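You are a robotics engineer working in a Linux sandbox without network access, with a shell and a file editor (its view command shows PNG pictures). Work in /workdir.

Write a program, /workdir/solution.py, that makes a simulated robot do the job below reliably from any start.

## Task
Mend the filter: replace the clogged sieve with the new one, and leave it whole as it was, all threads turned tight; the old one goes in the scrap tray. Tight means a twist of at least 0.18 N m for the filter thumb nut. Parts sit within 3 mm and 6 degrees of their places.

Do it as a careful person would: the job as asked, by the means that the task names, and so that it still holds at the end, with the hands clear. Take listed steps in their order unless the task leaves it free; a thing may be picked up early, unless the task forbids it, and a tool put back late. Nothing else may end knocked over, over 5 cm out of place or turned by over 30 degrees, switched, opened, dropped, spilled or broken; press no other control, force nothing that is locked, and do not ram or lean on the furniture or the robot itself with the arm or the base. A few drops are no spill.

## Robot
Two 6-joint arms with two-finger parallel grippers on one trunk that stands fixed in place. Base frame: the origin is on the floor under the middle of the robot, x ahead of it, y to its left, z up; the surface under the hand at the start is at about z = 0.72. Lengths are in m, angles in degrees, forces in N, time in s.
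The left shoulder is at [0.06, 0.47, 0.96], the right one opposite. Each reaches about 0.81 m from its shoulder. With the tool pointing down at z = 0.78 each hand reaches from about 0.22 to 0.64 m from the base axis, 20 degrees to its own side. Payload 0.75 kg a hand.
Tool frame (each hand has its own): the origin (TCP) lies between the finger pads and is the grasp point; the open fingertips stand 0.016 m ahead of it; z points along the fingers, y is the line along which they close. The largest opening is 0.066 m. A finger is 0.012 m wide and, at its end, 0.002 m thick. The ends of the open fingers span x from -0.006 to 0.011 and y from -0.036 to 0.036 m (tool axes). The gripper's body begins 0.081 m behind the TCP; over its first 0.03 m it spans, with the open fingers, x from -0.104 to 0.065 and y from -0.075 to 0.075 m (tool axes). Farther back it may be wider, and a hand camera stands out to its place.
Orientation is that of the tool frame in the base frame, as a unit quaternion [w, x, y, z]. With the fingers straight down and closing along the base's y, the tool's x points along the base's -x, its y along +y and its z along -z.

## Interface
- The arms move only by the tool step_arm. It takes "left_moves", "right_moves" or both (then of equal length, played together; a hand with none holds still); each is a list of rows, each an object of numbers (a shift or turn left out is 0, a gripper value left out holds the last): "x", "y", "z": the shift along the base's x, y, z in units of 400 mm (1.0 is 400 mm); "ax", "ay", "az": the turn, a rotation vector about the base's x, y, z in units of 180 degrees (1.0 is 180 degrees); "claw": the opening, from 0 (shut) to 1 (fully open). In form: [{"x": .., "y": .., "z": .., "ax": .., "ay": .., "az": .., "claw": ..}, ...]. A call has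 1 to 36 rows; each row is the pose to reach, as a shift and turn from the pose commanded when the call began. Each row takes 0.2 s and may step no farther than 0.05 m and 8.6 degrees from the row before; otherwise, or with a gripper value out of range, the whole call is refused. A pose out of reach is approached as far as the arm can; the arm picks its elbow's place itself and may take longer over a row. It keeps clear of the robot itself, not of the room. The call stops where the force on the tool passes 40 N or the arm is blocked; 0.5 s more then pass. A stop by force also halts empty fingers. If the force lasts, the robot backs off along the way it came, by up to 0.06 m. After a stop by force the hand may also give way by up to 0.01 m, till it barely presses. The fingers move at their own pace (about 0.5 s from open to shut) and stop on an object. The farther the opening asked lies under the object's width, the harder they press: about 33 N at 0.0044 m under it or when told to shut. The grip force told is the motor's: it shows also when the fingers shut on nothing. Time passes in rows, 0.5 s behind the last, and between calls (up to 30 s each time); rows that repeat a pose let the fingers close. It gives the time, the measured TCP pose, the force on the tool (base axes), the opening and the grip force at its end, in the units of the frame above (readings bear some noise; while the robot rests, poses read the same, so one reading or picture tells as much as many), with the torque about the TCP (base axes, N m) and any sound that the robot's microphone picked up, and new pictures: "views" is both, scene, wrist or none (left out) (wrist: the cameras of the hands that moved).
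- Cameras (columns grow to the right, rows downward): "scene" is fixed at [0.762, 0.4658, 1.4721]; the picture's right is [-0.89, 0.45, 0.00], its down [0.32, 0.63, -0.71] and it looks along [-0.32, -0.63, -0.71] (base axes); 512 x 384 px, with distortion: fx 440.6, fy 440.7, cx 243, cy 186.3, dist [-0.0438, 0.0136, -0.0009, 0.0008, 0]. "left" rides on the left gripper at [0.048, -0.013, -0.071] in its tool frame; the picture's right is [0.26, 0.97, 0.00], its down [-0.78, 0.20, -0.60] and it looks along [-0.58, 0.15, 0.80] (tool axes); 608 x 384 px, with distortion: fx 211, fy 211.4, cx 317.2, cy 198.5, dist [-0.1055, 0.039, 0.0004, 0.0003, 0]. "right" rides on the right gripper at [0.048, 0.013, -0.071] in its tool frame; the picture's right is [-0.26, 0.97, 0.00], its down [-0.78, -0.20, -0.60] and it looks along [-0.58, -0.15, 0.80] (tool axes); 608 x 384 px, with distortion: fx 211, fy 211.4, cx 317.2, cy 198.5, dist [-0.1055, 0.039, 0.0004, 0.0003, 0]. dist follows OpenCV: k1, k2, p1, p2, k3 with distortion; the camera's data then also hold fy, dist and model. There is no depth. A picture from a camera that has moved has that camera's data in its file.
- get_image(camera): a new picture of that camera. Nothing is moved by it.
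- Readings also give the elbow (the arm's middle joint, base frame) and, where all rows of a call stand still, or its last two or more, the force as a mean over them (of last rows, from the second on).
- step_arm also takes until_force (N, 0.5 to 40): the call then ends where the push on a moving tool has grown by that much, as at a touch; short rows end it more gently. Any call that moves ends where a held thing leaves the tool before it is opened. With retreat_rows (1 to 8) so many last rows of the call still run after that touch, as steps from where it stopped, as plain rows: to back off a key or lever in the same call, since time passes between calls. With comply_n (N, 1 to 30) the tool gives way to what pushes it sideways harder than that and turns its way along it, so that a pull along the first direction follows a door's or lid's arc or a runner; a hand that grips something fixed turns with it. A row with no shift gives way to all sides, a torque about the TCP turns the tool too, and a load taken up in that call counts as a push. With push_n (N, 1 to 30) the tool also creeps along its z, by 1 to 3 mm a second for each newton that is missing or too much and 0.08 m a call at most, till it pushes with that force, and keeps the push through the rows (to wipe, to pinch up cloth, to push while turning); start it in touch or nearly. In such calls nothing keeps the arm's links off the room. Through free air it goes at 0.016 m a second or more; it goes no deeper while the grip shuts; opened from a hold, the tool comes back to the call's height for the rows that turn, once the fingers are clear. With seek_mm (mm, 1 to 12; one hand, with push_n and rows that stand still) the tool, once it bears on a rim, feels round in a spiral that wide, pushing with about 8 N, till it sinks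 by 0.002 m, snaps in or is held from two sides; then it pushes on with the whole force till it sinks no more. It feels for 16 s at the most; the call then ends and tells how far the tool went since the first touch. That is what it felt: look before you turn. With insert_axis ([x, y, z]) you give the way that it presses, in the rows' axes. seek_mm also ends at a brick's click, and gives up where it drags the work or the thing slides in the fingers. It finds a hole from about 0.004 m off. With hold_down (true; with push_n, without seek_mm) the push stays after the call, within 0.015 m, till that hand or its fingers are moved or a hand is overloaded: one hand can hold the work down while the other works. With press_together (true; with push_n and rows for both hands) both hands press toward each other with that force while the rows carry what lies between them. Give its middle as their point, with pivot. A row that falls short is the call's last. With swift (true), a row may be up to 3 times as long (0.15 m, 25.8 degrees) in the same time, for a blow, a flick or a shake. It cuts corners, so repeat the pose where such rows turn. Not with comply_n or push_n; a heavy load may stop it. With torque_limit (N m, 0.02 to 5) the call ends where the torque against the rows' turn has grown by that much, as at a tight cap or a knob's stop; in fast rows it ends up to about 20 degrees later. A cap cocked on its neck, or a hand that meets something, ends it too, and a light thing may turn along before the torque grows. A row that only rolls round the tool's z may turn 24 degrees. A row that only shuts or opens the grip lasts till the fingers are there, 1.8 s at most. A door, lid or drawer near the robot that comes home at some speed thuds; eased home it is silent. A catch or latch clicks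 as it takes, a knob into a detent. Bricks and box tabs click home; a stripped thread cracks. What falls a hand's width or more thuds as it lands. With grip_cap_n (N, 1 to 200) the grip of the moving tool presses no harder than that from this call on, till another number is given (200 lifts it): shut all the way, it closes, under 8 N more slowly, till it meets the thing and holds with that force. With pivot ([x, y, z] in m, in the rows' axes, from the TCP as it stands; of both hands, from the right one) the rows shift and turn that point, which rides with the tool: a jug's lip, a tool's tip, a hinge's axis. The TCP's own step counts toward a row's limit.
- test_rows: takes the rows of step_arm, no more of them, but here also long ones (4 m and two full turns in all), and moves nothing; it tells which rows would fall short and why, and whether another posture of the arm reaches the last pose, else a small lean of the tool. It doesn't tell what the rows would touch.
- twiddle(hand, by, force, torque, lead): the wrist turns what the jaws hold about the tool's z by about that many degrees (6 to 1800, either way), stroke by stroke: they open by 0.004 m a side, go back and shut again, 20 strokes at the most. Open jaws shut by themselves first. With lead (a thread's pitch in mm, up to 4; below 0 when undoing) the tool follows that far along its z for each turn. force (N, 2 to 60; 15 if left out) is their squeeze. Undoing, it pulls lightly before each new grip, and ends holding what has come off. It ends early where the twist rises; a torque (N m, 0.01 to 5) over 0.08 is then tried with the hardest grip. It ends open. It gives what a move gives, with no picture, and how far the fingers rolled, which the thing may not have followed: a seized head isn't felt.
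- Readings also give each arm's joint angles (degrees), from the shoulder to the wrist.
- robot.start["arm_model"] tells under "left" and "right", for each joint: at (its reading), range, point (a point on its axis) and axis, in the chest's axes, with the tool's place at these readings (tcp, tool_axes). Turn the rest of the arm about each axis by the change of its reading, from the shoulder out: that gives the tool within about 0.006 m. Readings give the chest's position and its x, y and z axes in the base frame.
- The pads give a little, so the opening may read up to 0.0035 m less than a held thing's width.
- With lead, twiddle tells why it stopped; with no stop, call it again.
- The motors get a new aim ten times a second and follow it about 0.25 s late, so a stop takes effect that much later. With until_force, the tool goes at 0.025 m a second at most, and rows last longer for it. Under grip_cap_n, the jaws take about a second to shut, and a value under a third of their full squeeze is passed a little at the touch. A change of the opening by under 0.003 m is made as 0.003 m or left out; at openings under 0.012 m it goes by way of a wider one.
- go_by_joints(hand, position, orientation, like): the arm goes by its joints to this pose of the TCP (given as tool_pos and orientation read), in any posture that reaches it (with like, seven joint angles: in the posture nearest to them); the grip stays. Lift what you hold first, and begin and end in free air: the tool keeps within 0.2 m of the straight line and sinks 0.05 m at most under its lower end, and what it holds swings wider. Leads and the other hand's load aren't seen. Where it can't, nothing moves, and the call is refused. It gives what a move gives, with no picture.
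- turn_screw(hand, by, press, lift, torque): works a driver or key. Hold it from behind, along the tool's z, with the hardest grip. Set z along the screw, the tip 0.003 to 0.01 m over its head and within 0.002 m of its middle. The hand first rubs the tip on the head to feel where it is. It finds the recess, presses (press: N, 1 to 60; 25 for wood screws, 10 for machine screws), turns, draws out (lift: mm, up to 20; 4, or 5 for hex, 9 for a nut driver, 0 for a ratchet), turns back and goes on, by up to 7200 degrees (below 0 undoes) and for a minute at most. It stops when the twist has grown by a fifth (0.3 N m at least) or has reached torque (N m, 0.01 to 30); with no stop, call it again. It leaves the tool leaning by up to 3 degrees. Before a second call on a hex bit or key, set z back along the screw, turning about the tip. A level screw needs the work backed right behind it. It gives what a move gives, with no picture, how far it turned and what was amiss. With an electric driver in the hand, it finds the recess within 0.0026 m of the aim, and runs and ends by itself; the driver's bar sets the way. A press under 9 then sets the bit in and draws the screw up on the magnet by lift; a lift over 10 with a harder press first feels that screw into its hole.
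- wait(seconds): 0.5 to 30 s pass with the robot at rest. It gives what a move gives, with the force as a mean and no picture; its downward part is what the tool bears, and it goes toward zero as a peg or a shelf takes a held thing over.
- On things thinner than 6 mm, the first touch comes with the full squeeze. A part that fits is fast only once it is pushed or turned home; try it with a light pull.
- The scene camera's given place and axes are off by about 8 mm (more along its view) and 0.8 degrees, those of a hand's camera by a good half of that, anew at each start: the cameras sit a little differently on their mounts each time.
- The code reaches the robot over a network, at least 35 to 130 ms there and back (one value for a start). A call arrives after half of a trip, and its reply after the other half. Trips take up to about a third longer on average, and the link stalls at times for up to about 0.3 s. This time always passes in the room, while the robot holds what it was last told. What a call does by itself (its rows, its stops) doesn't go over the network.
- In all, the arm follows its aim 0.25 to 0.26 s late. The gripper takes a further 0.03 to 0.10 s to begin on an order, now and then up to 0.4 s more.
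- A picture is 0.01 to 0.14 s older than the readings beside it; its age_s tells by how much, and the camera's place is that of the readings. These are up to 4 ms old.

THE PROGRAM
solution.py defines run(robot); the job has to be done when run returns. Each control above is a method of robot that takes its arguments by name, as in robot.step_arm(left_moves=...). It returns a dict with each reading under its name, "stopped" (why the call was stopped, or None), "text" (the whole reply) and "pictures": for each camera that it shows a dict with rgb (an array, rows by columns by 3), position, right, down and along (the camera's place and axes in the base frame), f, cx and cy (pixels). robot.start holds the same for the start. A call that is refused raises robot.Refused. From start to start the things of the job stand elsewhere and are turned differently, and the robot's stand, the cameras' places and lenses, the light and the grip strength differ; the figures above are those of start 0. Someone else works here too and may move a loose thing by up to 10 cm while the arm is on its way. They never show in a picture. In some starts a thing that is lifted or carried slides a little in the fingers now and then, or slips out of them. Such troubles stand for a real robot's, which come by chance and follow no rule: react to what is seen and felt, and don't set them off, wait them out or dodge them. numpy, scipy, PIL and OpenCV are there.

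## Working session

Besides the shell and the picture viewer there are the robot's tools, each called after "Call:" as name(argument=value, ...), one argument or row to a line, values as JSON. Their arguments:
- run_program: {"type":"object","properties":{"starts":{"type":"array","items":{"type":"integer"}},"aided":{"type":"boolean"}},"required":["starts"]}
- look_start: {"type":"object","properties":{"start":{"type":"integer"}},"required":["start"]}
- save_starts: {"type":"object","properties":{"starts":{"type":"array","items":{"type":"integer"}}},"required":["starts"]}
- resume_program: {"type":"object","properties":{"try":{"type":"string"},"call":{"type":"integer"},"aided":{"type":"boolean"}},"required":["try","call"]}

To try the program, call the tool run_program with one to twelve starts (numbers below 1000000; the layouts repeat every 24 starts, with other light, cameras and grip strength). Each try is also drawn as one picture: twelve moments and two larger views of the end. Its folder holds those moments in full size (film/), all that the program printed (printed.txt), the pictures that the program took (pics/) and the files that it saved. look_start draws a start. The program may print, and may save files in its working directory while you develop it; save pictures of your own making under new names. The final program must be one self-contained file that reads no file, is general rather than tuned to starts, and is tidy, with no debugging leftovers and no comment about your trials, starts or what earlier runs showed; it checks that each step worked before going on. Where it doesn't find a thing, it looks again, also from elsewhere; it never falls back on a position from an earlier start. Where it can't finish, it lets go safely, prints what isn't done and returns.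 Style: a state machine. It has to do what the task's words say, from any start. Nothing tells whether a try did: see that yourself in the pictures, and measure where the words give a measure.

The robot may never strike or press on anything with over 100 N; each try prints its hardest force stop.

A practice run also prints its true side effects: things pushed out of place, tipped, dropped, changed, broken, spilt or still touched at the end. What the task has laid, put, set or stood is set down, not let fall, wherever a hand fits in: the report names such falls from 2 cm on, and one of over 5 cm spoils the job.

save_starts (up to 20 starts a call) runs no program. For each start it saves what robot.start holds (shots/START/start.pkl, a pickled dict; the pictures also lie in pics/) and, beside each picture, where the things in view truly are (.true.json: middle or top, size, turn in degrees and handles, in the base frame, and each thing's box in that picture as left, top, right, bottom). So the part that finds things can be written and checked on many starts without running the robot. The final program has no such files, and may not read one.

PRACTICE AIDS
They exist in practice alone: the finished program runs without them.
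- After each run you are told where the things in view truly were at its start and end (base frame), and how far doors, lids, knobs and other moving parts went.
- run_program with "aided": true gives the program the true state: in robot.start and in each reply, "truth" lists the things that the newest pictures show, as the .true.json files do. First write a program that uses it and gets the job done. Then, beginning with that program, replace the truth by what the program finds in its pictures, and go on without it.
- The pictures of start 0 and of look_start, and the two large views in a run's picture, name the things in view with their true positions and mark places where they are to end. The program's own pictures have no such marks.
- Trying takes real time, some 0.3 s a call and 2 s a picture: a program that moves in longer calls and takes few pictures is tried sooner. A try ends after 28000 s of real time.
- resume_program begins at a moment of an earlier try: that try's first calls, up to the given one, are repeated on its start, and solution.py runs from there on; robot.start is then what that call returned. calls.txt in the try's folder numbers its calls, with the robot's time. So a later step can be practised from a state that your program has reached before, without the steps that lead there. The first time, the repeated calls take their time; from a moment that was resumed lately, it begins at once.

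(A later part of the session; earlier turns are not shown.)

```bash
cd /workdir; cat src/10_geometry* src/20_vision*
```

```text
import itertools
from dataclasses import dataclass, replace
from functools import cached_property, partial

import cv2
import numpy as np
from scipy.optimize import least_squares
from scipy.spatial.transform import Rotation

# --------------------------------------------------------------------------------------
# Geometry. Poses are 4 x 4 matrices, lengths are metres, angles are degrees.
# --------------------------------------------------------------------------------------

UP = np.array([0.0, 0.0, 1.0])


def pose(rotation=np.eye(3), position=(0, 0, 0)):
    matrix = np.eye(4)
    matrix[:3, :3], matrix[:3, 3] = rotation, position
    return matrix


def shift(x=0.0, y=0.0, z=0.0):
    return pose(position=(x, y, z))


def rot_y(angle):
    c, s = np.cos(np.radians(angle)), np.sin(np.radians(angle))
    return np.array([[c, 0, s], [0, 1, 0], [-s, 0, c]])


def rot_z(angle):
    c, s = np.cos(np.radians(angle)), np.sin(np.radians(angle))
    return np.array([[c, -s, 0], [s, c, 0], [0, 0, 1]])


def from_vector(turn):
    return Rotation.from_rotvec(turn, degrees=True).as_matrix()


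def to_vector(rotation):
    return Rotation.from_matrix(rotation).as_rotvec(degrees=True)


def twist(values):
    """The pose for three shifts and a rotation vector."""
    return pose(from_vector(values[3:]), values[:3])


def untwist(matrix):
    return np.r_[matrix[:3, 3], to_vector(matrix[:3, :3])]


def inverse(matrix):
    return pose(matrix[:3, :3].T, -matrix[:3, :3].T @ matrix[:3, 3])


def apply(matrix, points):
    return np.asarray(points) @ matrix[:3, :3].T + matrix[:3, 3]


def unit(vectors):
    return vectors / np.maximum(np.linalg.norm(vectors, axis=-1, keepdims=True), 1e-12)


def heading(vector):
    return float(np.degrees(np.arctan2(vector[1], vector[0])))


def wrap(angle, period=360.0):
    return (angle + period / 2) % period - period / 2


def tilt(matrix):
    return float(np.degrees(np.arccos(np.clip(matrix[2, 2], -1, 1))))


def levelled(matrix, point, height):
    """The upright pose at this height that agrees with `matrix` at one of its points."""
    result = pose(rot_z(heading(matrix[:3, 0])), (0, 0, height))
    result[:2, 3] = (apply(matrix, point) - apply(result, point))[:2]
    return result


def apart(a, b):
    """The level distance between two poses."""
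    return float(np.linalg.norm(a[:2, 3] - b[:2, 3]))


def hand_pose(position, yaw, lean=0.0):
    """Fingers down, the camera looking towards `yaw`, the tips swung that way by `lean`."""
    return pose(rot_z(yaw) @ rot_y(180 - lean), position)


# The arm: base turn, shoulder, elbow, forearm roll, wrist pitch, wrist roll.
UPPER_ARM = np.array([0.0595, 0.0, 0.3])
FOREARM = 0.3
WRIST_TO_TCP = 0.1998
REACH = 0.590


def forward(shoulder, q):
    upper = rot_z(q[0]) @ rot_y(q[1])
    fore = upper @ rot_y(q[2])
    hand = fore @ rot_z(q[3]) @ rot_y(q[4]) @ rot_z(q[5])
    return pose(hand, shoulder + upper @ UPPER_ARM + fore[:, 2] * FOREARM
                + hand[:, 2] * WRIST_TO_TCP)


def backward(shoulder, tool):
    wrist = tool[:3, 3] - tool[:3, 2] * WRIST_TO_TCP - shoulder
    upper, crook = np.linalg.norm(UPPER_ARM), np.arctan2(UPPER_ARM[0], UPPER_ARM[2])
    bend = np.arccos(np.clip((wrist @ wrist - upper ** 2 - FOREARM ** 2)
                             / (2 * upper * FOREARM), -1, 1))
    rise = (np.arctan2(np.hypot(*wrist[:2]), wrist[2])
            - np.arctan2(FOREARM * np.sin(bend), upper + FOREARM * np.cos(bend)))
    base, pitch, elbow = heading(wrist), np.degrees(rise - crook), np.degrees(bend + crook)
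    rest = (rot_z(base) @ rot_y(pitch + elbow)).T @ tool[:3, :3]
    return np.array([base, pitch, elbow, heading(rest[:2, 2]), tilt(rest),
                     heading((-rest[2, 0], rest[2, 1]))])


def jacobian(kinematics, q, point=np.zeros(3)):
    """Motion of a point of the tool, and the tool's turn, for one degree of each joint."""
    here = kinematics(q)
    columns = []
    for step in np.eye(6) * 0.01:
        there = kinematics(q + step)
        columns.append(np.r_[apply(there, point) - apply(here, point),
                             to_vector(there[:3, :3] @ here[:3, :3].T)] / 0.01)
    return np.array(columns).T


# --------------------------------------------------------------------------------------
# Vision: edge models of the things are fitted to the pictures.
# --------------------------------------------------------------------------------------

RED, CYAN, BLUE, YELLOW, OCHRE, DARK, LIGHT, CREAM, GLASS, SHADE = range(10)
HUES = np.array([(1, -0.5, -0.5), (-1, 0.5, 0.5), (-0.5, -0.5, 1), (0.5, 0.5, -1), (0, 1.2, -1.2),
                 (-0.33, -0.33, -0.33), (0.33, 0.33, 0.33), (2, 0, -1.5), (-2.2, 0, 1.5),
                 (1.5, 0, -0.6)], np.float32)
EITHER_WAY = np.isin(range(10), (GLASS, SHADE))     # these may also rise across their edge


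class Shot:
    """A picture, balanced so that the board is white, and the pose of its camera."""

    def __init__(self, picture):
        self.focal = np.array([picture["f"], picture.get("fy", picture["f"])])
        self.centre = np.array([picture["cx"], picture["cy"]])
        self.dist = np.array(picture.get("dist", np.zeros(5)), float)
        left, _, right = np.linalg.svd(
            np.array([picture["right"], picture["down"], picture["along"]]).T)
        self.camera = pose(left @ right, picture["position"])
        rgb = np.asarray(picture["rgb"], np.float32)
        smooth = cv2.blur(rgb, (5, 5)).reshape(-1, 3)
        grey = smooth[smooth.min(1) >= 0.72 * smooth.max(1)]
        level = grey.sum(1)
        low, high = np.percentile(level, [75, 96])
        white = np.median(grey[(level >= low) & (level <= high)], axis=0)
        self.image = cv2.GaussianBlur(rgb / np.maximum(white, 40), (0, 0), 0.6)
        self.size = np.array(self.image.shape[1::-1])
        self.hidden = np.zeros(self.image.shape[:2], bool)
        self._slopes = {}

    def pixels(self, points):
        """Pixels of points given in the camera's frame."""
        x = points[..., :2] / np.maximum(points[..., 2:], 1e-3)
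        a, b = x[..., :1], x[..., 1:]
        r = a * a + b * b
        k1, k2, p1, p2, k3 = self.dist
        skew = np.concatenate([2 * p1 * a * b + p2 * (r + 2 * a * a),
                               p1 * (r + 2 * b * b) + 2 * p2 * a * b], -1)
        return (x * (1 + r * (k1 + r * (k2 + r * k3))) + skew) * self.focal + self.centre

    def project(self, points):
        return self.pixels(apply(inverse(self.camera), points))

    def on_plane(self, pixels, height):
        """Where the rays through the pixels meet a level plane."""
        pixels = np.asarray(pixels, float)
        ray = np.concatenate([(pixels - self.centre) / self.focal,
                              np.ones(pixels.shape[:-1] + (1,))], -1)
        for _ in range(15):
            ray[..., :2] += 0.8 * (pixels - self.pixels(ray)) / self.focal
        ray = ray @ self.camera[:3, :3].T
        eye = self.camera[:3, 3]
        return eye + ray * (height - eye[2]) / np.minimum(ray[..., 2:], -1e-3)

    def index(self, pixels):
        """Rows, columns and whether each pixel is in plain view."""
        inside = ((pixels > 3) & (pixels < self.size - 4)).all(-1)
        cell = np.clip(pixels + 0.5, 0, self.size - 1).astype(int)
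        return cell[..., 1], cell[..., 0], inside & ~self.hidden[cell[..., 1], cell[..., 0]]

    def colours(self, pixels):
        pixels = np.clip(pixels, -1e4, 1e4).astype(np.float32)
        return cv2.remap(self.image, pixels[..., 0], pixels[..., 1], cv2.INTER_CUBIC,
                         borderMode=cv2.BORDER_REPLICATE)

    def slopes(self, blur):
        """Slopes of each hue, scaled so that they equal the contrast of a step."""
        if blur not in self._slopes:
            hues = cv2.GaussianBlur(self.image, (0, 0), blur) @ HUES.T
            hues *= 2.5 * float(np.hypot(blur, 1.2))
            self._slopes[blur] = np.gradient(hues, axis=1), np.gradient(hues, axis=0)
        return self._slopes[blur]

    def hide(self, points, margin):
        """Leave out what lies behind the convex hull of these points."""
        hull = cv2.convexHull(self.project(points).clip(-3000, 3000).astype(np.int32))
        mask = cv2.fillConvexPoly(np.zeros(self.hidden.shape, np.uint8), hull, 1)
        self.hidden |= cv2.dilate(mask, np.ones((2 * margin + 1,) * 2, np.uint8)) > 0


def circle(radius, x=0.0, count=36):
    angles = (np.arange(count) + 0.5) * 2 * np.pi / count
    return np.c_[x + radius * np.cos(angles), radius * np.sin(angles)]


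def oblong(half_x, half_y, radius, count=4):
    corners = [(1, 1), (-1, 1), (-1, -1), (1, -1)]
    return np.array([(sx * (half_x - radius) + radius * np.cos(angle),
                      sy * (half_y - radius) + radius * np.sin(angle))
                     for k, (sx, sy) in enumerate(corners)
                     for angle in (np.linspace(0, 1, count) + k) * np.pi / 2])


class Prism:
    """An upright convex solid. `far`, `near`, `foot` and `side` give the hue that falls off
    outwards across the far and near top edge, the near bottom edge and the outline's sides."""

    def __init__(self, outline, bottom, top, far=None, near=None, foot=None, side=None,
                 opaque=True, step=0.003):
        self.outline, self.bottom, self.top, self.step = outline, bottom, top, step
        self.far, self.near, self.foot, self.side, self.opaque = far, near, foot, side, opaque
        sides = np.roll(outline, -1, 0) - outline
        self.along = np.c_[unit(sides), np.zeros(len(sides))]
        self.out = np.cross(self.along, UP)
        counts = np.maximum(1, np.round(np.linalg.norm(sides, axis=1) / step)).astype(int)
        self.face = np.repeat(np.arange(len(sides)), counts)
        parts = np.concatenate([(np.arange(n) + 0.5) / n for n in counts])
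        self.rim = outline[self.face] + sides[self.face] * parts[:, None]
        self.normals = np.r_[self.out, [UP, -UP]]
        self.offsets = np.r_[(self.out[:, :2] * outline).sum(1), top, -bottom]

    def edges(self, eye):
        """Points, tangents, outward directions and hue of each edge as seen from `eye`."""
        facing = self.out @ eye > self.offsets[:-2]
        front = facing[self.face]
        for chosen, height, hue in ((~front, self.top, self.far), (front, self.top, self.near),
                                    (front, self.bottom, self.foot)):
            if hue is not None and chosen.any():
                face = self.face[chosen]
                yield (np.c_[self.rim[chosen], np.full(len(face), height)],
                       self.along[face], self.out[face], hue)
        if self.side is not None:
            heights = np.arange(self.bottom + self.step / 2, self.top, self.step)
            ones = np.ones((len(heights), 1))
            for k in np.nonzero(facing != np.roll(facing, 1))[0]:
                yield (np.c_[ones * self.outline[k], heights], ones * UP,
                       ones * unit(self.out[k] + self.out[k - 1]), self.side)

    def covers(self, eye, points, grow=0.0):
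        """Whether the solid stands between the eye and each point."""
        rays = points - eye
        rates = rays @ self.normals.T
        times = (self.offsets + grow - self.normals @ eye) / np.where(rates == 0, 1e-12, rates)
        end = 1 - 0.0015 / np.linalg.norm(rays, axis=1)
        return (np.where(rates < 0, times, 0).max(1)
                < np.minimum(np.where(rates >= 0, times, 1).min(1), end))

    def distance(self, points):
        return (points @ self.normals.T - self.offsets).max(-1)


class Line:
    """A straight edge that is always in view."""
    opaque = False

    def __init__(self, start, end, outward, hue, count):
        ones = np.ones((count, 1))
        self.edge = (np.linspace(start, end, count), ones * unit(np.subtract(end, start)),
                     ones * outward, hue)

    def edges(self, eye):
        yield self.edge


@dataclass
class Fit:
    pose: np.ndarray
    quality: float          # the share of the model's edge that was found, 0 to 1
    count: int              # edge points in view
    information: np.ndarray  # inverse covariance of a twist in the model's frame


def spread(shifts, turns, frame=np.eye(4)):
    """Columns of twists that span how far a pose may be off along and about `frame`'s axes."""
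    columns = np.zeros((6, 6))
    columns[:3, :3] = frame[:3, :3] * shifts
    columns[3:, 3:] = frame[:3, :3] * turns
    columns[:3, 3:] = np.cross(frame[:3, 3], np.radians(columns[3:, 3:]).T).T
    return columns


def visible_edges(shot, model, place, others=(), masked=True):
    """The model's edge points in view, with their pixels, normals in the picture and hues."""
    seen = inverse(shot.camera) @ place
    eye = inverse(seen)[:3, 3]
    pieces = []
    for solid in model:
        for points, along, out, hue in solid.edges(eye):
            free = np.ones(len(points), bool)
            for other in model:
                if other is not solid and other.opaque and solid.opaque:
                    free &= ~other.covers(eye, points + 0.0005 * out)
            pieces.append((points[free], along[free], out[free], np.full(free.sum(), hue)))
    if not pieces:
        return np.zeros((0, 3)), np.zeros((0, 2)), np.zeros((0, 2)), np.zeros(0, int)
    points, along, out, hues = (np.concatenate(piece) for piece in zip(*pieces))
    pixels = shot.pixels(apply(seen, points))
    normals = unit(shot.pixels(apply(seen, points + 1e-4 * along)) - pixels) @ [[0, -1], [1, 0]]
    outward = shot.pixels(apply(seen, points + 1e-4 * out)) - pixels
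    normals *= np.sign((outward * normals).sum(1))[:, None]
    free = apply(seen, points)[:, 2] > 0.02
    if masked:
        free &= shot.index(pixels)[2]
    for solids, where in others:
        into = inverse(where) @ place
        for solid in solids:
            if solid.opaque:
                free &= ~solid.covers(apply(into, eye), apply(into, points), 0.001)
    return points[free], pixels[free], normals[free], hues[free]


def nearest_edges(shot, pixels, normals, hues, reach):
    """Offset along each normal, and strength, of the best edge within `reach` pixels."""
    steps = np.arange(-reach - 1, reach + 1.01, 0.5)
    profile = (shot.colours(pixels[:, None] + normals[:, None] * steps[:, None])
               * HUES[hues][:, None]).sum(2)
    fall = profile[:, :-2] - profile[:, 2:]
    fall = np.where(EITHER_WAY[hues, None], np.abs(fall), fall)
    before, middle, after, steps = fall[:, :-2], fall[:, 1:-1], fall[:, 2:], steps[2:-2]
    peaks = np.where((middle >= before) & (middle >= after), np.maximum(middle, 0), 0)
    best = (np.sqrt(peaks) * np.exp(-0.5 * (steps / reach) ** 2)).argmax(1)
    at = np.arange(len(pixels)), best
    curve = np.minimum(before[at] - 2 * middle[at] + after[at], -1e-6)
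    return steps[best] + 0.5 * np.clip(0.5 * (before[at] - after[at]) / curve, -1, 1), peaks[at]


def hunt(shot, model, place, doubt, others=(), seed=0, size=500):
    """A coarse search over the poses that `doubt` allows; returns their coefficients."""
    random = np.random.default_rng(seed)
    points, _, normals, hues = visible_edges(shot, model, place, others, masked=False)
    if len(points) < 8:
        return np.zeros(6)
    some = random.permutation(len(points))[:160]
    points, normals, hues = points[some], normals[some], hues[some]
    seen = inverse(shot.camera) @ place
    trials = random.normal(size=(4 * size, 6))
    trials[0] = 0
    for blur, jitter in ((4, 0.15), (4, 0.1), (2.5, 0.08), (2.5, 0.05), (2.5, 0.04),
                         (1.2, 0.03), (1.2, 0.02), (1.2, 0.0)):
        twists = trials @ doubt.T
        moved = points @ from_vector(twists[:, 3:]).transpose(0, 2, 1) + twists[:, None, :3]
        rows, columns, free = shot.index(shot.pixels(apply(seen, moved)))
        right, down = shot.slopes(blur)
        fall = -(right[rows, columns, hues] * normals[:, 0]
                 + down[rows, columns, hues] * normals[:, 1])
        fall = np.where(EITHER_WAY[hues], np.abs(fall), fall)
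        scores = np.where(free, np.tanh(fall / 0.15), 0.2).mean(1) - 0.004 * (trials ** 2).sum(1)
        elite = trials[np.argsort(-scores)[:size // 12]]
        a, b, c = elite[random.integers(len(elite), size=(3, size))]
        trials = a + 0.5 * (b - c) + jitter * random.normal(size=(size, 6))
        trials[:len(elite)] = elite
    return trials[0]


def refine(shot, model, place, doubt, others=(), start=np.zeros(6), reaches=(6, 4, 3, 3, 3)):
    """Pull the model's edges onto the picture's, within what `doubt` allows."""
    state = np.array(start, float)
    for reach in reaches:
        current = place @ twist(doubt @ state)
        points, pixels, normals, hues = visible_edges(shot, model, current, others)
        if len(points) < 8:
            return Fit(current, 0.0, len(points), np.zeros((6, 6)))
        offsets, strength = nearest_edges(shot, pixels, normals, hues, reach)
        rates = np.stack([((shot.project(apply(current @ twist(step), points)) - pixels)
                           * normals).sum(1) / step.sum()
                          for step in np.diag([1e-5] * 3 + [1e-3] * 3)], 1)
        trust = np.clip(strength / 0.06, 0, 1) * (strength > 0.012)
        scaled, change = rates @ doubt, np.zeros(6)
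        for _ in range(6):
            weights = trust / (1 + ((offsets - scaled @ change) / (0.25 * reach)) ** 2) ** 2
            change = np.linalg.solve(scaled.T @ (scaled * weights[:, None]) + np.eye(6),
                                     scaled.T @ (weights * offsets) - state)
        state += change
    misses = offsets - scaled @ change
    quality = (np.clip(strength / 0.04, 0, 1) * np.exp(-0.5 * (misses / 0.8) ** 2)).mean()
    return Fit(place @ twist(doubt @ state), float(quality), len(points),
               rates.T @ (rates * weights[:, None]))


def locate(shot, model, place, doubt, others=(), hunts=1, enough=0.75):
    """The best fit near `place`: by refining first, then after coarse searches."""
    best = refine(shot, model, place, doubt, others)
    for seed in range(hunts):
        if best.quality >= enough and best.count >= 30:
            break
        fit = refine(shot, model, place, doubt, others,
                     hunt(shot, model, place, doubt, others, seed))
        best = max(best, fit, key=lambda f: f.quality * min(f.count, 30))
    return best


# --------------------------------------------------------------------------------------
# Search: the pictures' colours are laid out on a level plane and matched with outlines.
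# --------------------------------------------------------------------------------------

def ramp(values, low, high):
    return np.clip((values - low) / (high - low), 0, 1)


def likeness(colours, name):
    """How much each colour is like the named one, from 0 to 1."""
    level = colours.mean(-1)
    r, g, b = np.moveaxis(colours, -1, 0) / (3 * level + 0.15)
    if name == "red":
        return ramp(r - np.maximum(g, b), 0.1, 0.2) * ramp(g - b, 0.14, 0.08)
    if name == "yellow":
        return ramp(np.minimum(r, g) - b, 0.1, 0.18) * ramp(r - g, 0.16, 0.1)
    if name == "brown":
        return ramp(g - b, 0.03, 0.07) * ramp(r - g, 0.03, 0.07) * ramp(level, 0.7, 0.55)
    if name == "blue":
        return ramp(b - g, 0.12, 0.2)
    if name == "table":
        return ramp(b - r, 0.07, 0.14)
    if name == "glass":
        return ramp(g - r, 0.012, 0.035) * ramp(b - r, 0.15, 0.11) * ramp(level, 0.45, 0.6)
    neutral = ramp(np.ptp([r, g, b], axis=0), 0.1, 0.05)
    if name == "black":
        return ramp(level, 0.5, 0.35) * neutral
    return ramp(level, 0.5, 0.7) * neutral


class Plan:
    """A square grid of cells round a point, seen from above."""

    def __init__(self, middle, half, cell):
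        self.cell = cell
        steps = np.arange(-half, half + cell / 2, cell)
        self.xy = np.asarray(middle)[:2] + np.stack(np.meshgrid(steps, steps), -1)

    def paint(self, shots, height, name):
        """Likeness to a colour of what the pictures show at each cell, and where they show it."""
        total, count = np.zeros((2,) + self.xy.shape[:2], np.float32)
        points = np.concatenate([self.xy, np.full(total.shape + (1,), height)], -1)
        for shot in shots:
            seen = apply(inverse(shot.camera), points)
            pixels = shot.pixels(seen).clip(-1e4, 1e4)
            shown = shot.index(pixels)[2] & (seen[..., 2] > 0.02)
            total += shown * likeness(shot.colours(pixels).clip(0), name)
            count += shown
        return total / np.maximum(count, 1), count > 0

    def peaks(self, scores, yaws, height, count, apart=0.02):
        """The best poses, with their scores, in a stack of one score map for each yaw."""
        best, which, found = np.max(scores, 0), np.argmax(scores, 0), []
        for _ in range(count):
            at = np.unravel_index(best.argmax(), best.shape)
            found.append((float(best[at]), pose(rot_z(yaws[which[at]]), (*self.xy[at], height))))
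            best[np.linalg.norm(self.xy - self.xy[at], axis=-1) < apart] = -9
        return found

    def match(self, inside, outside, block, band, yaws):
        """Score maps for a block's outline: `inside` in it, `outside` in a band round it."""
        half = self.cell * np.ceil((np.hypot(block.half_x, block.half_y) + band) / self.cell)
        xy = Plan((0, 0), half, self.cell).xy
        scores = []
        for yaw in yaws:
            gap = block.level_gap(xy @ rot_z(yaw)[:2, :2])
            masks = (gap < 0) & (gap > -3 * band), (gap > 0) & (gap < band)
            scores.append(sum(cv2.filter2D(evidence.astype(np.float32), -1, mask / mask.sum(),
                                           borderType=cv2.BORDER_CONSTANT)
                              for evidence, mask in zip((inside, outside), masks)) / 2)
        return np.array(scores)
```

```bash
cd /workdir; cat src/30_parts* src/40_arm*
```

```text
# --------------------------------------------------------------------------------------
# The things. Each has its origin in the middle of its foot.
# --------------------------------------------------------------------------------------

BOARD_TOP, TABLE_TOP = 0.728, 0.72
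STUD_X, STUD_TOP, CUP_TOP = 0.06, 0.105, 0.045
TIP = 0.016                                 # the fingertips stand this far ahead of the TCP


@dataclass
class Block:
    """An upright box with round corners: the room that a thing takes."""
    half_x: float
    half_y: float
    radius: float
    bottom: float
    top: float
    x: float = 0.0

    def level_gap(self, xy):
        over = np.abs(xy - (self.x, 0)) - (self.half_x - self.radius, self.half_y - self.radius)
        return (np.linalg.norm(np.maximum(over, 0), axis=-1)
                + np.minimum(over.max(-1), 0) - self.radius)

    def gap(self, points):
        level = self.level_gap(points[..., :2])
        height = np.maximum(points[..., 2] - self.top, self.bottom - points[..., 2])
        return np.where((level > 0) & (height > 0), np.hypot(level, height),
                        np.maximum(level, height))

    def points(self):
        """Points on its top and down its sides."""
        xy = np.stack(np.meshgrid(*(np.linspace(-half, half, int(half / 0.005) + 2)
                                    for half in (self.half_x, self.half_y))), -1).reshape(-1, 2)
        gaps = self.level_gap(xy + (self.x, 0))
        edge = np.r_[xy[np.abs(gaps) < 1e-6], oblong(self.half_x, self.half_y, self.radius)]
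        layers = [(xy[gaps < -1e-6], self.top)]
        layers += [(edge, z) for z in np.arange(self.top, self.bottom, -0.015)]
        return np.concatenate([np.c_[xy, np.full(len(xy), z)] for xy, z in layers]) + (self.x, 0, 0)


def drum(radius, bottom, top, x=0.0):
    return Block(radius, radius, radius, bottom, top, x)


def rim(radius, height, far=None, near=None, opaque=False):
    return Prism(circle(radius, count=24), height - 1e-4, height, far, near, opaque=opaque)


def moved(model, x=0.0, y=0.0, z=0.0):
    return [Prism(s.outline + (x, y), s.bottom + z, s.top + z, s.far, s.near, s.foot, s.side,
                  s.opaque, s.step) for s in model]


@dataclass(eq=False)
class Kind:
    model: list             # its edges
    holes: list             # more edges, which show while nothing passes through it
    bulk: list              # the room that it takes
    colour: str
    patch: float            # the height at which its colour fills its outline
    width: float = 0.0      # between the fingers
    tips: float = 0.0       # the height of the fingertips when it is held
    force: float = 33.0     # of the grip
    gates: tuple = ()       # heights over the board at which its foot enters something
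    seat: float = 0.0       # the height of its foot over the board when it is fitted

    @property
    def round(self):
        return self.bulk[0].half_x == self.bulk[0].half_y

    @property
    def opening(self):
        return self.width + 0.018

    @cached_property
    def points(self):
        return np.concatenate([block.points() for block in self.bulk])


def sieve(colour):
    return Kind([Prism(circle(0.0197), 0.003, 0.0228, far=OCHRE, foot=OCHRE, side=OCHRE),
                 Prism(circle(0.0058, count=16), 0.023, 0.0515, far=OCHRE, side=OCHRE)],
                [rim(0.0179, 0.0226, DARK, DARK, opaque=True)],
                [drum(0.02, 0, 0.023), drum(0.006, 0, 0.054)], colour, 0.018,
                width=0.012, tips=0.031, gates=(CUP_TOP,), seat=0.016)


OLD_SIEVE, NEW_SIEVE = sieve("brown"), sieve("yellow")
RING = Kind([Prism(circle(0.0234), 0.006, 0.0149, far=BLUE, foot=BLUE, side=BLUE)],
            [rim(0.0065, 0.016, YELLOW, YELLOW)], [drum(0.0235, 0, 0.016)], "blue", 0.014,
            width=0.047, tips=0.009, force=20, gates=(0.070, CUP_TOP), seat=0.039)
DOME = Kind([Prism(circle(0.0281, count=24), 0, 0.056, foot=LIGHT, opaque=False, step=0.01),
             Prism(circle(0.011), 0.06, 0.074, far=SHADE, foot=CREAM, side=CREAM)],
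            [rim(0.0284, 0.056, GLASS, GLASS, opaque=True)],
            [drum(0.0285, 0, 0.06), drum(0.011, 0, 0.076)], "glass", 0.04,
            width=0.022, tips=0.063, gates=(0.055, CUP_TOP), seat=0.016)
BAR = Kind([Prism(oblong(0.0748, 0.0158, 0.010), 0.0016, 0.0112, far=DARK, foot=DARK)],
           [rim(0.0122, 0.0107, near=LIGHT), rim(0.0122, 0.0013, far=LIGHT)],
           [Block(0.075, 0.016, 0.01, 0, 0.012)], "black", 0.01,
           width=0.032, tips=0.003, gates=(STUD_TOP, 0.092), seat=0.076)
NUT = Kind([Prism(circle(0.0135), 0.005, 0.0142, far=RED, foot=RED, side=RED)],
           [rim(0.0041, 0.0152, CYAN, CYAN)], [drum(0.014, 0, 0.015)], "red", 0.012,
           width=0.027, tips=0.004, gates=(STUD_TOP,), seat=0.088)
FLATS, FACET = 0.0255, 45                   # the nut is an octagon, this wide across its flats
PITCH, THREAD = 0.00125, 0.0075             # it leaves its thread this far over its seat
TRAY = Kind([Prism(oblong(0.0645, 0.0545, 0.012), 0.02, 0.025, far=RED, near=RED, opaque=False)],
            [], [Block(0.065, 0.055, 0.012, 0, 0.025)], "red", 0.022)
TRAY_FLOOR = 0.004
BOARD = Block(0.29, 0.16, 0.001, -0.008, 0)

PLATE = [Prism(oblong(0.0849, 0.0449, 0.002, 2), 0, 0.014, far=DARK)]
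STUDS = [Prism(circle(0.004, x, 12), 0.014, STUD_TOP) for x in (-STUD_X, STUD_X)]
CUP = [Prism(circle(0.0297), 0.014, 0.016, far=DARK, near=DARK),
       Prism(circle(0.025), 0.016, CUP_TOP, foot=LIGHT), rim(0.02115, CUP_TOP, DARK, DARK, True)]
HOUSING_BULK = [Block(0.085, 0.045, 0.002, 0, 0.014), Block(0.036, 0.068, 0.002, 0, 0.014),
                drum(0.0255, 0, CUP_TOP), drum(0.004, 0, STUD_TOP, -STUD_X),
                drum(0.004, 0, STUD_TOP, STUD_X)]
UNDER_BAR = [Prism(circle(0.0285), 0.016, 0.070), Prism(circle(0.0109), 0.076, 0.090, far=LIGHT)]


def spot_filter(shot, middle, half):
    """Likely poses of the whole filter: two red nuts on a black bar with a white knob."""
    plan, yaws, scores = Plan(middle, half, 0.003), np.arange(0, 180, 5), []
    maps = {name: cv2.GaussianBlur(plan.paint([shot], BOARD_TOP + 0.093, name)[0], (0, 0), 1.3)
            for name in ("red", "black", "white")}
    marks = [("red", -0.06), ("black", -0.03), ("white", 0.0), ("black", 0.03), ("red", 0.06)]
    for yaw in yaws:
        along = rot_z(yaw)[:2, :1] / plan.cell
        scores.append(np.prod([0.1 + cv2.warpAffine(maps[name], np.c_[np.eye(2), -x * along],
                                                    maps[name].shape) for name, x in marks], 0))
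    return plan.peaks(scores, yaws, BOARD_TOP, 3, 0.04)


def spot_board(shots, housing):
    """The white board under the housing; its y points away from the robot."""
    plan, yaws = Plan(housing[:3, 3], 0.48, 0.005), np.arange(-180, 0, 1.5)
    white = plan.paint(shots, BOARD_TOP - 0.002, "white")[0]
    table = plan.paint(shots, BOARD_TOP - 0.002, "table")[0]
    scores = plan.match(white - table, table - 0.5 * white, BOARD, 0.014, yaws)
    for yaw, score in zip(yaws, scores):
        score[BOARD.level_gap((housing[:2, 3] - plan.xy) @ rot_z(yaw)[:2, :2]) > -0.03] = -9
    return plan.peaks(scores, yaws, BOARD_TOP, 1)[0]


def spot(shots, kind, middle, half, allowed):
    """Likely poses of a thing that stands on the board, where `allowed` admits them."""
    plan = Plan(middle, half, min(kind.bulk[0].half_y / 8, 0.004))
    colour, shown = plan.paint(shots, BOARD_TOP + kind.patch, kind.colour)
    yaws = [0] if kind.round else np.arange(0, 180, 5)
    scores = plan.match(np.where(shown, 1.6 * colour, 0.4), shown * -0.8 * colour + 0.4,
                        kind.bulk[0], 0.6 * kind.bulk[0].half_y, yaws)
    return plan.peaks(np.where(allowed(plan.xy), scores, -9), yaws, BOARD_TOP, 3)


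def finger_corners(side, opening, back):
    """The four corners of a finger's cross-section at a distance `back` from its tip."""
    inner = opening / 2
    return np.array([(x, side * y, TIP - back)
                     for x in (-0.0014 - 0.365 * back, 0.0081 + 0.213 * back)
                     for y in (inner, inner + 0.0028 + 0.413 * back)])


def hand_gap(points, opening):
    """The least distance of points, given in the tool's frame, from fingers, camera and body."""
    x, y, back = points[:, 0], np.abs(points[:, 1]), TIP - points[:, 2]
    aside = y - opening / 2
    solids = [(-back, back - 0.1, x - 0.0081 - 0.213 * back, -0.0014 - 0.365 * back - x,
               -aside, 0.92 * (aside - 0.0028 - 0.413 * back)),
              (0.07 - back, back - 0.15, np.abs(x - 0.05) - 0.03, y - 0.04),
              (0.097 - back, back - 0.15, x - 0.065, -0.104 - x, y - 0.075),
              (0.127 - back, back - 0.3, np.abs(x) - 0.104, y - 0.107)]
    return min(np.max(solid, 0).min() for solid in solids)


def finger_edges(opening):
    lines = []
    for side in (-1, 1):
        tip, low, high = (finger_corners(side, opening, back) for back in (0, 0.002, 0.03))
        lines += [Line(tip[0] + (0.0015, 0, 0), tip[2] - (0.0025, 0, 0), UP, DARK, 6),
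                  Line(low[0], high[0] + (0, side * 0.0031, 0), (-1, 0, 0), DARK, 12),
                  Line(low[3], high[3], (1, side, 0), DARK, 12)]
    return lines


# --------------------------------------------------------------------------------------
# The arms: calibration against the pictures, and moves that allow for the joints' friction.
# --------------------------------------------------------------------------------------

FULL_OPENING = 0.066
SCATTER = np.array([0.1, 0.15, 0.2, 0.12, 0.12, 0.15])      # of each joint's move
STAND_FRONT, STAND_TOP = 0.224, 0.85                        # the hand is kept out of this room
HAND_POINTS = [(0, -0.045, -0.04), (0, 0.045, -0.04), (0.04, 0, -0.09), (-0.08, 0, -0.09)]
SWAY = np.c_[np.zeros((6, 3)), circle(1.0, count=6), np.zeros(6)]   # a circle of the wrist


class Interrupted(Exception):
    """The robot ended a move early."""


class Arm:
    def __init__(self, robot, side):
        self.robot, self.side = robot, side
        self.shoulder = np.array([0.06, 0.47 if side == "left" else -0.47, 0.96])
        self.signs = np.array([-1, 1, 1, -1, 1, -1] if side == "left" else [1] * 6)
        self.note(robot.start)
        self.command, self.anchored = self.q, False
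        self.droop = np.array([0.0, -1.2, -0.5, 0.0, 0.05, 0.0])
        self.friction = np.array([0.28, 0.77, 0.38, 0.17, 0.16, 0.33])
        self.drag = 3.0                 # the upward force that is read while sinking freely
        self.claw = FULL_OPENING
        self.mount = (inverse(forward(self.shoulder, self.q))
                      @ Shot(robot.start["pictures"][side]).camera)
        self.errors = np.zeros(15)      # joint zeros, shift of the base, twist of the camera

    # ---- readings

    def note(self, reply):
        """Take in a reply. The joints' readings are refined by the finer one of the TCP."""
        self.reply = reply
        q = np.delete(reply[self.side + "_joint angles"], 2) * self.signs
        rates = jacobian(lambda joints: forward(self.shoulder, joints), q)[:3]
        self.q = q + np.linalg.pinv(rates) @ (reply[self.side + "_tool_pos"]
                                              - forward(self.shoulder, q)[:3, 3])

    @property
    def opening(self):
        return self.reply[self.side + "_opening"]

    @property
    def upthrust(self):
        return self.reply[self.side + "_contact_force"][2]

    @property
    def torque(self):
        """What the wrist has to overcome as it rolls clockwise."""
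        return float(-self.tool[:3, 2] @ self.reply[self.side + "_moment"])

    @property
    def tool(self):
        return self.tool_at(self.q)

    def tool_at(self, q, errors=None):
        errors = self.errors if errors is None else errors
        return forward(self.shoulder + errors[6:9], q + errors[:6])

    def camera_at(self, q, errors=None):
        errors = self.errors if errors is None else errors
        return self.tool_at(q, errors) @ self.mount @ twist(errors[9:])

    def joints(self, tool):
        q = backward(self.shoulder + self.errors[6:9], tool) - self.errors[:6]
        q[5] = wrap(q[5])
        return q

    def distance(self, place):
        return float(np.linalg.norm(place[:2, 3] - self.shoulder[:2]))

    def stretch(self, tool):
        """How far the wrist is from the shoulder."""
        return np.linalg.norm(apply(tool, (0, 0, -WRIST_TO_TCP)) - self.shoulder - self.errors[6:9])

    def reaches(self, tool, margin):
        if self.stretch(tool) > REACH + 0.003 - margin:
            return False
        q, spare = self.joints(tool), 500 * margin
        x, _, z = apply(forward(self.shoulder, q), HAND_POINTS).T
        return (np.maximum(x - STAND_FRONT, z - STAND_TOP).min() > margin - 0.004
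                and q[1] < 69 - spare and q[2] < 152 - spare and abs(q[3]) < 82 - spare
                and 10 + spare < q[4] < 122 - spare and abs(q[5]) < 169 - spare)

    def near(self, tool, pivot=0.0):
        """The pose, leaned as far as it takes to reach it about a point ahead of the TCP."""
        point = apply(tool, (0, 0, pivot))
        axis = rot_z(heading(point - self.shoulder))[:, 1]
        for lean in np.arange(0, 60, 1.0):
            leaned = pose(from_vector(-lean * axis) @ tool[:3, :3], point) @ shift(z=-pivot)
            if self.stretch(leaned) < REACH - 0.002:
                break
        return leaned

    def viewpoint(self, point, distance, roll=0.0, lean=0.0):
        """A pose in which the fingers point at a place."""
        tool = hand_pose(point, heading(point - self.shoulder), lean)
        return self.near(tool @ pose(rot_z(roll), (0, 0, -distance)), distance)

    def look(self):
        picture = self.robot.get_image(camera=self.side)["pictures"][self.side]
        shot = Shot(picture)
        shot.camera = self.camera_at(self.q)
        return shot

    def hide_fingers(self, shot):
        for side in (-1, 1):
            corners = [finger_corners(side, self.opening, back) for back in (0, 0.03, 0.06)]
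            shot.hide(apply(self.tool, np.concatenate(corners)), 4)
        return shot

    # ---- moves

    def send(self, commands, **options):
        """One call of step_arm for each 36 joint commands."""
        for first in range(0, len(commands), 36):
            origin, rows = forward(self.shoulder, self.command), []
            for command in commands[first:first + 36]:
                goal = forward(self.shoulder, command)
                values = np.r_[(goal[:3, 3] - origin[:3, 3]) / 0.4,
                               to_vector(goal[:3, :3] @ origin[:3, :3].T) / 180,
                               np.clip(self.claw / FULL_OPENING, 0, 1)]
                rows.append(dict(zip(("x", "y", "z", "ax", "ay", "az", "claw"), values.tolist())))
            self.note(self.robot.step_arm(**{self.side + "_moves": rows}, **options))
            self.command = np.array(command)
            if self.reply["stopped"] or "out of reach" in self.reply["text"]:
                self.command, self.anchored = self.q, False
                if self.reply["stopped"] or np.abs(self.q - command).max() > 4:
                    raise Interrupted(self.reply["stopped"] or "a pose was out of reach")

    def anchor(self):
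        """Command the present pose outright: rows are steps from the pose commanded last, and
        over many calls their sum drifts."""
        command = self.lead(self.q)
        goal = forward(self.shoulder, command)
        x, y, z, w = Rotation.from_matrix(goal[:3, :3]).as_quat().tolist()
        try:
            self.note(self.robot.go_by_joints(
                hand=self.side, position=goal[:3, 3].tolist(), orientation=[w, x, y, z],
                like=self.reply[self.side + "_joint angles"]))
        except self.robot.Refused:
            return
        self.command, self.anchored = command, not self.reply["stopped"]

    def lead(self, q, way=0.0):
        """The command that holds the joints at `q`, or brings them there going that way."""
        wrist = forward(np.zeros(3), q) @ shift(z=-WRIST_TO_TCP)
        load = np.eye(6)[1] * (np.hypot(*wrist[:2, 3]) - 0.5)
        return q + self.droop - 2.4 * load + way * (self.friction + 1.1 * load)

    def drive(self, path, free=True, extra=0.0, rests=0):
        """Follow joint positions, each joint led by its friction. `extra` loads the last one."""
        if not self.anchored:
            self.anchor()
        position, way, commands, height = self.q, np.zeros(6), [], self.tool[2, 3]
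        for goal in path:
            moves = np.abs(goal - position) > 0.04
            way = np.where(moves, np.sign(goal - position), way)
            position = np.where(moves, goal, position)
            commands.append(self.lead(position, way))
        commands[-1] = commands[-1] + extra
        self.send(self.smooth(commands) + commands[-1:] * rests)
        if free:
            rate = 0.12 if self.stretch(self.tool) < 0.56 else np.array([1, 1, 0, 1, 0, 1]) * 0.08
            surprise = rate * np.clip(np.where(way != 0, position - self.q, 0), -0.6, 0.6)
            self.droop += surprise
            self.friction = np.clip(self.friction + way * surprise, 0.08, 1.4)
            if self.tool[2, 3] < height - 0.01:
                self.drag += 0.3 * (self.upthrust - self.drag)

    def smooth(self, commands):
        """Split steps that would be too long for a row."""
        result, last = [], self.command
        for command in commands:
            step = untwist(inverse(forward(self.shoulder, last)) @ forward(self.shoulder, command))
            only_rolls = np.abs(command - last)[:5].max() < 1e-9
            turn = max(np.linalg.norm(step[3:]), abs(command[5] - last[5]))
            count = int(np.ceil(max(np.linalg.norm(step[:3]) / 0.04,
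                                    turn / (22 if only_rolls else 7.5), 1)))
            result += [last + (command - last) * (k + 1) / count for k in range(count)]
            last = command
        return result

    def line(self, start, end, pace):
        """Joint positions that take the TCP along a straight line."""
        a, b = self.tool_at(start), self.tool_at(end)
        count = int(np.ceil(max(np.linalg.norm(a[:3, 3] - b[:3, 3]) / pace,
                                np.abs(end - start).max() / 7, 1)))
        path = []
        for share in np.arange(1, count + 1) / count:
            q = start + share * (end - start)
            tool = pose(self.tool_at(q)[:3, :3], a[:3, 3] + share * (b[:3, 3] - a[:3, 3]))
            path.append(self.joints(tool))
            path[-1][5] = q[5] + wrap(path[-1][5] - q[5])
        return path

    def move(self, *goals, pace=0.025, **options):
        path, last = [], self.q
        for goal in goals:
            path += self.line(last, self.joints(goal), pace)
            last = path[-1]
        self.drive(path, **options)

    def settle(self, goal, level=0.0006, height=0.001, turn=1.0, point=np.zeros(3), tries=10):
        """Creep up on a pose, each time with the joints that promise the least error."""
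        scale = 1 / np.array([level, level, height, turn, turn, turn])
        subsets = np.array(list(itertools.product((False, True), repeat=6))[1:])
        for attempt in range(tries + 1):
            tool = self.tool
            error = scale * np.r_[apply(goal, point) - apply(tool, point),
                                  to_vector(goal[:3, :3] @ tool[:3, :3].T)]
            worst = max(np.hypot(*error[:2]), abs(error[2]), np.hypot(*error[3:5]), abs(error[5]))
            if worst < 1 or attempt == tries:
                return worst
            rates = scale[:, None] * jacobian(self.tool_at, self.q, point)
            choices = []
            for subset in subsets:
                step = np.zeros(6)
                step[subset] = np.linalg.lstsq(rates[:, subset], error, rcond=None)[0]
                scatter = ((rates * SCATTER)[:, subset] ** 2).sum()
                cost = ((error - rates @ step) ** 2).sum() + 0.15 * scatter
                choices.append((cost + 0.05 * (step ** 2).sum(), step))
            self.drive([self.q + min(choices, key=lambda choice: choice[0])[1]])

    def sink(self, goal, sway=0.0, step=0.001, push=1.0):
        """Go down to a pose in short steps while the wrist circles by `sway` degrees.
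        Returns False as soon as its lag and the force on it tell that it is held up."""
        path = self.line(self.q, self.joints(goal), step)
        way = np.clip((path[-1] - self.q) / 0.4, -1, 1) * (1, 1, 1, not sway, not sway, 1)
        for q in path:
            command = self.lead(q, way)
            self.send(list(command + sway * SWAY) + [command] if sway else [command])
            self.log(q)  # DEV
            lag = self.tool[2, 3] - self.tool_at(q)[2, 3]
            if lag / 0.004 + (self.upthrust - self.drag) / 6 > push:
                return False
        return True

    def log(self, q):  # DEV
        d = untwist(self.tool @ shift(z=0.04))[:3] - untwist(self.tool_at(q) @ shift(z=0.04))[:3]  # DEV
        print("     sink z%.1f" % ((self.tool[2, 3] - BOARD_TOP) * 1e3), (rot_z(-q[0]) @ d * 1e3).round(1), self.reply[self.side + "_contact_force"])  # DEV

    def roll(self, angle, aim=None):
        """Turn the wrist to this reading while the arm rests where it is, or aims at a pose."""
        command = self.lead(self.q if aim is None else np.r_[self.joints(aim)[:5], self.q[5]])
        self.send(self.smooth([command, np.r_[command[:5], angle]]))

    def roll_on(self, step):
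        """Turn the wrist a step farther and let it rest; returns the torque."""
        self.send([self.command + np.eye(6)[5] * step] * 3)
        return self.torque

    def grip(self, opening):
        """Set the fingers while the arm pushes on nothing."""
        self.claw = opening
        self.send(self.smooth([self.lead(self.q)] * 3))

    def clamp(self, force):
        """Shut the fingers with this force and wait for them; returns the opening."""
        self.claw = 0.0
        for _ in range(5):
            before = self.opening
            self.send([self.command] * 3, grip_cap_n=float(force))
            pressing = self.reply[self.side + "_grip_force"] > min(0.6 * force, 20)
            if pressing and (force > 30 or abs(self.opening - before) < 0.001):
                break
        return self.opening

    # ---- calibration

    def calibrate(self, sightings, mounts, housing, leeway):
        """Find the arm's errors and the housing's pose that explain the pictures best.

        sightings: (joints, the housing's pose in the camera's frame, information)
        mounts: (the tool's pose in the camera's frame, information)
        leeway: how far the housing may be from where it is believed to be
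        """
        likely = np.r_[3, 1.0, 1.0, 4, 4, 4, 0.006, 0.006, 0.004, [0.006] * 3, [0.6] * 3]
        floor = np.diag([0.0003] * 3 + [0.1] * 3) ** 2

        def whiten(information):
            covariance = 4 * np.linalg.inv(information + np.diag([1e3] * 3 + [1e-3] * 3)) + floor
            return np.linalg.cholesky(np.linalg.inv(covariance)).T

        def unpack(x):
            offset = leeway * x[15:]
            return x[:15] * likely, housing @ pose(rot_z(500 * offset[2]), (*offset[:2], 0))

        def residuals(x):
            errors, place = unpack(x)
            misses = [inverse(self.camera_at(q, errors) @ seen) @ place for q, seen, _ in sightings]
            misses += [inverse(self.mount @ twist(errors[9:]) @ seen) for seen, _ in mounts]
            return np.concatenate([x] + [w @ untwist(miss) for w, miss in zip(weights, misses)])

        weights = [whiten(entry[-1]) for entry in sightings + mounts]
        self.errors, place = unpack(least_squares(
            residuals, np.r_[self.errors / likely, 0, 0, 0], loss="soft_l1", f_scale=2,
            max_nfev=40).x)
        return place
```

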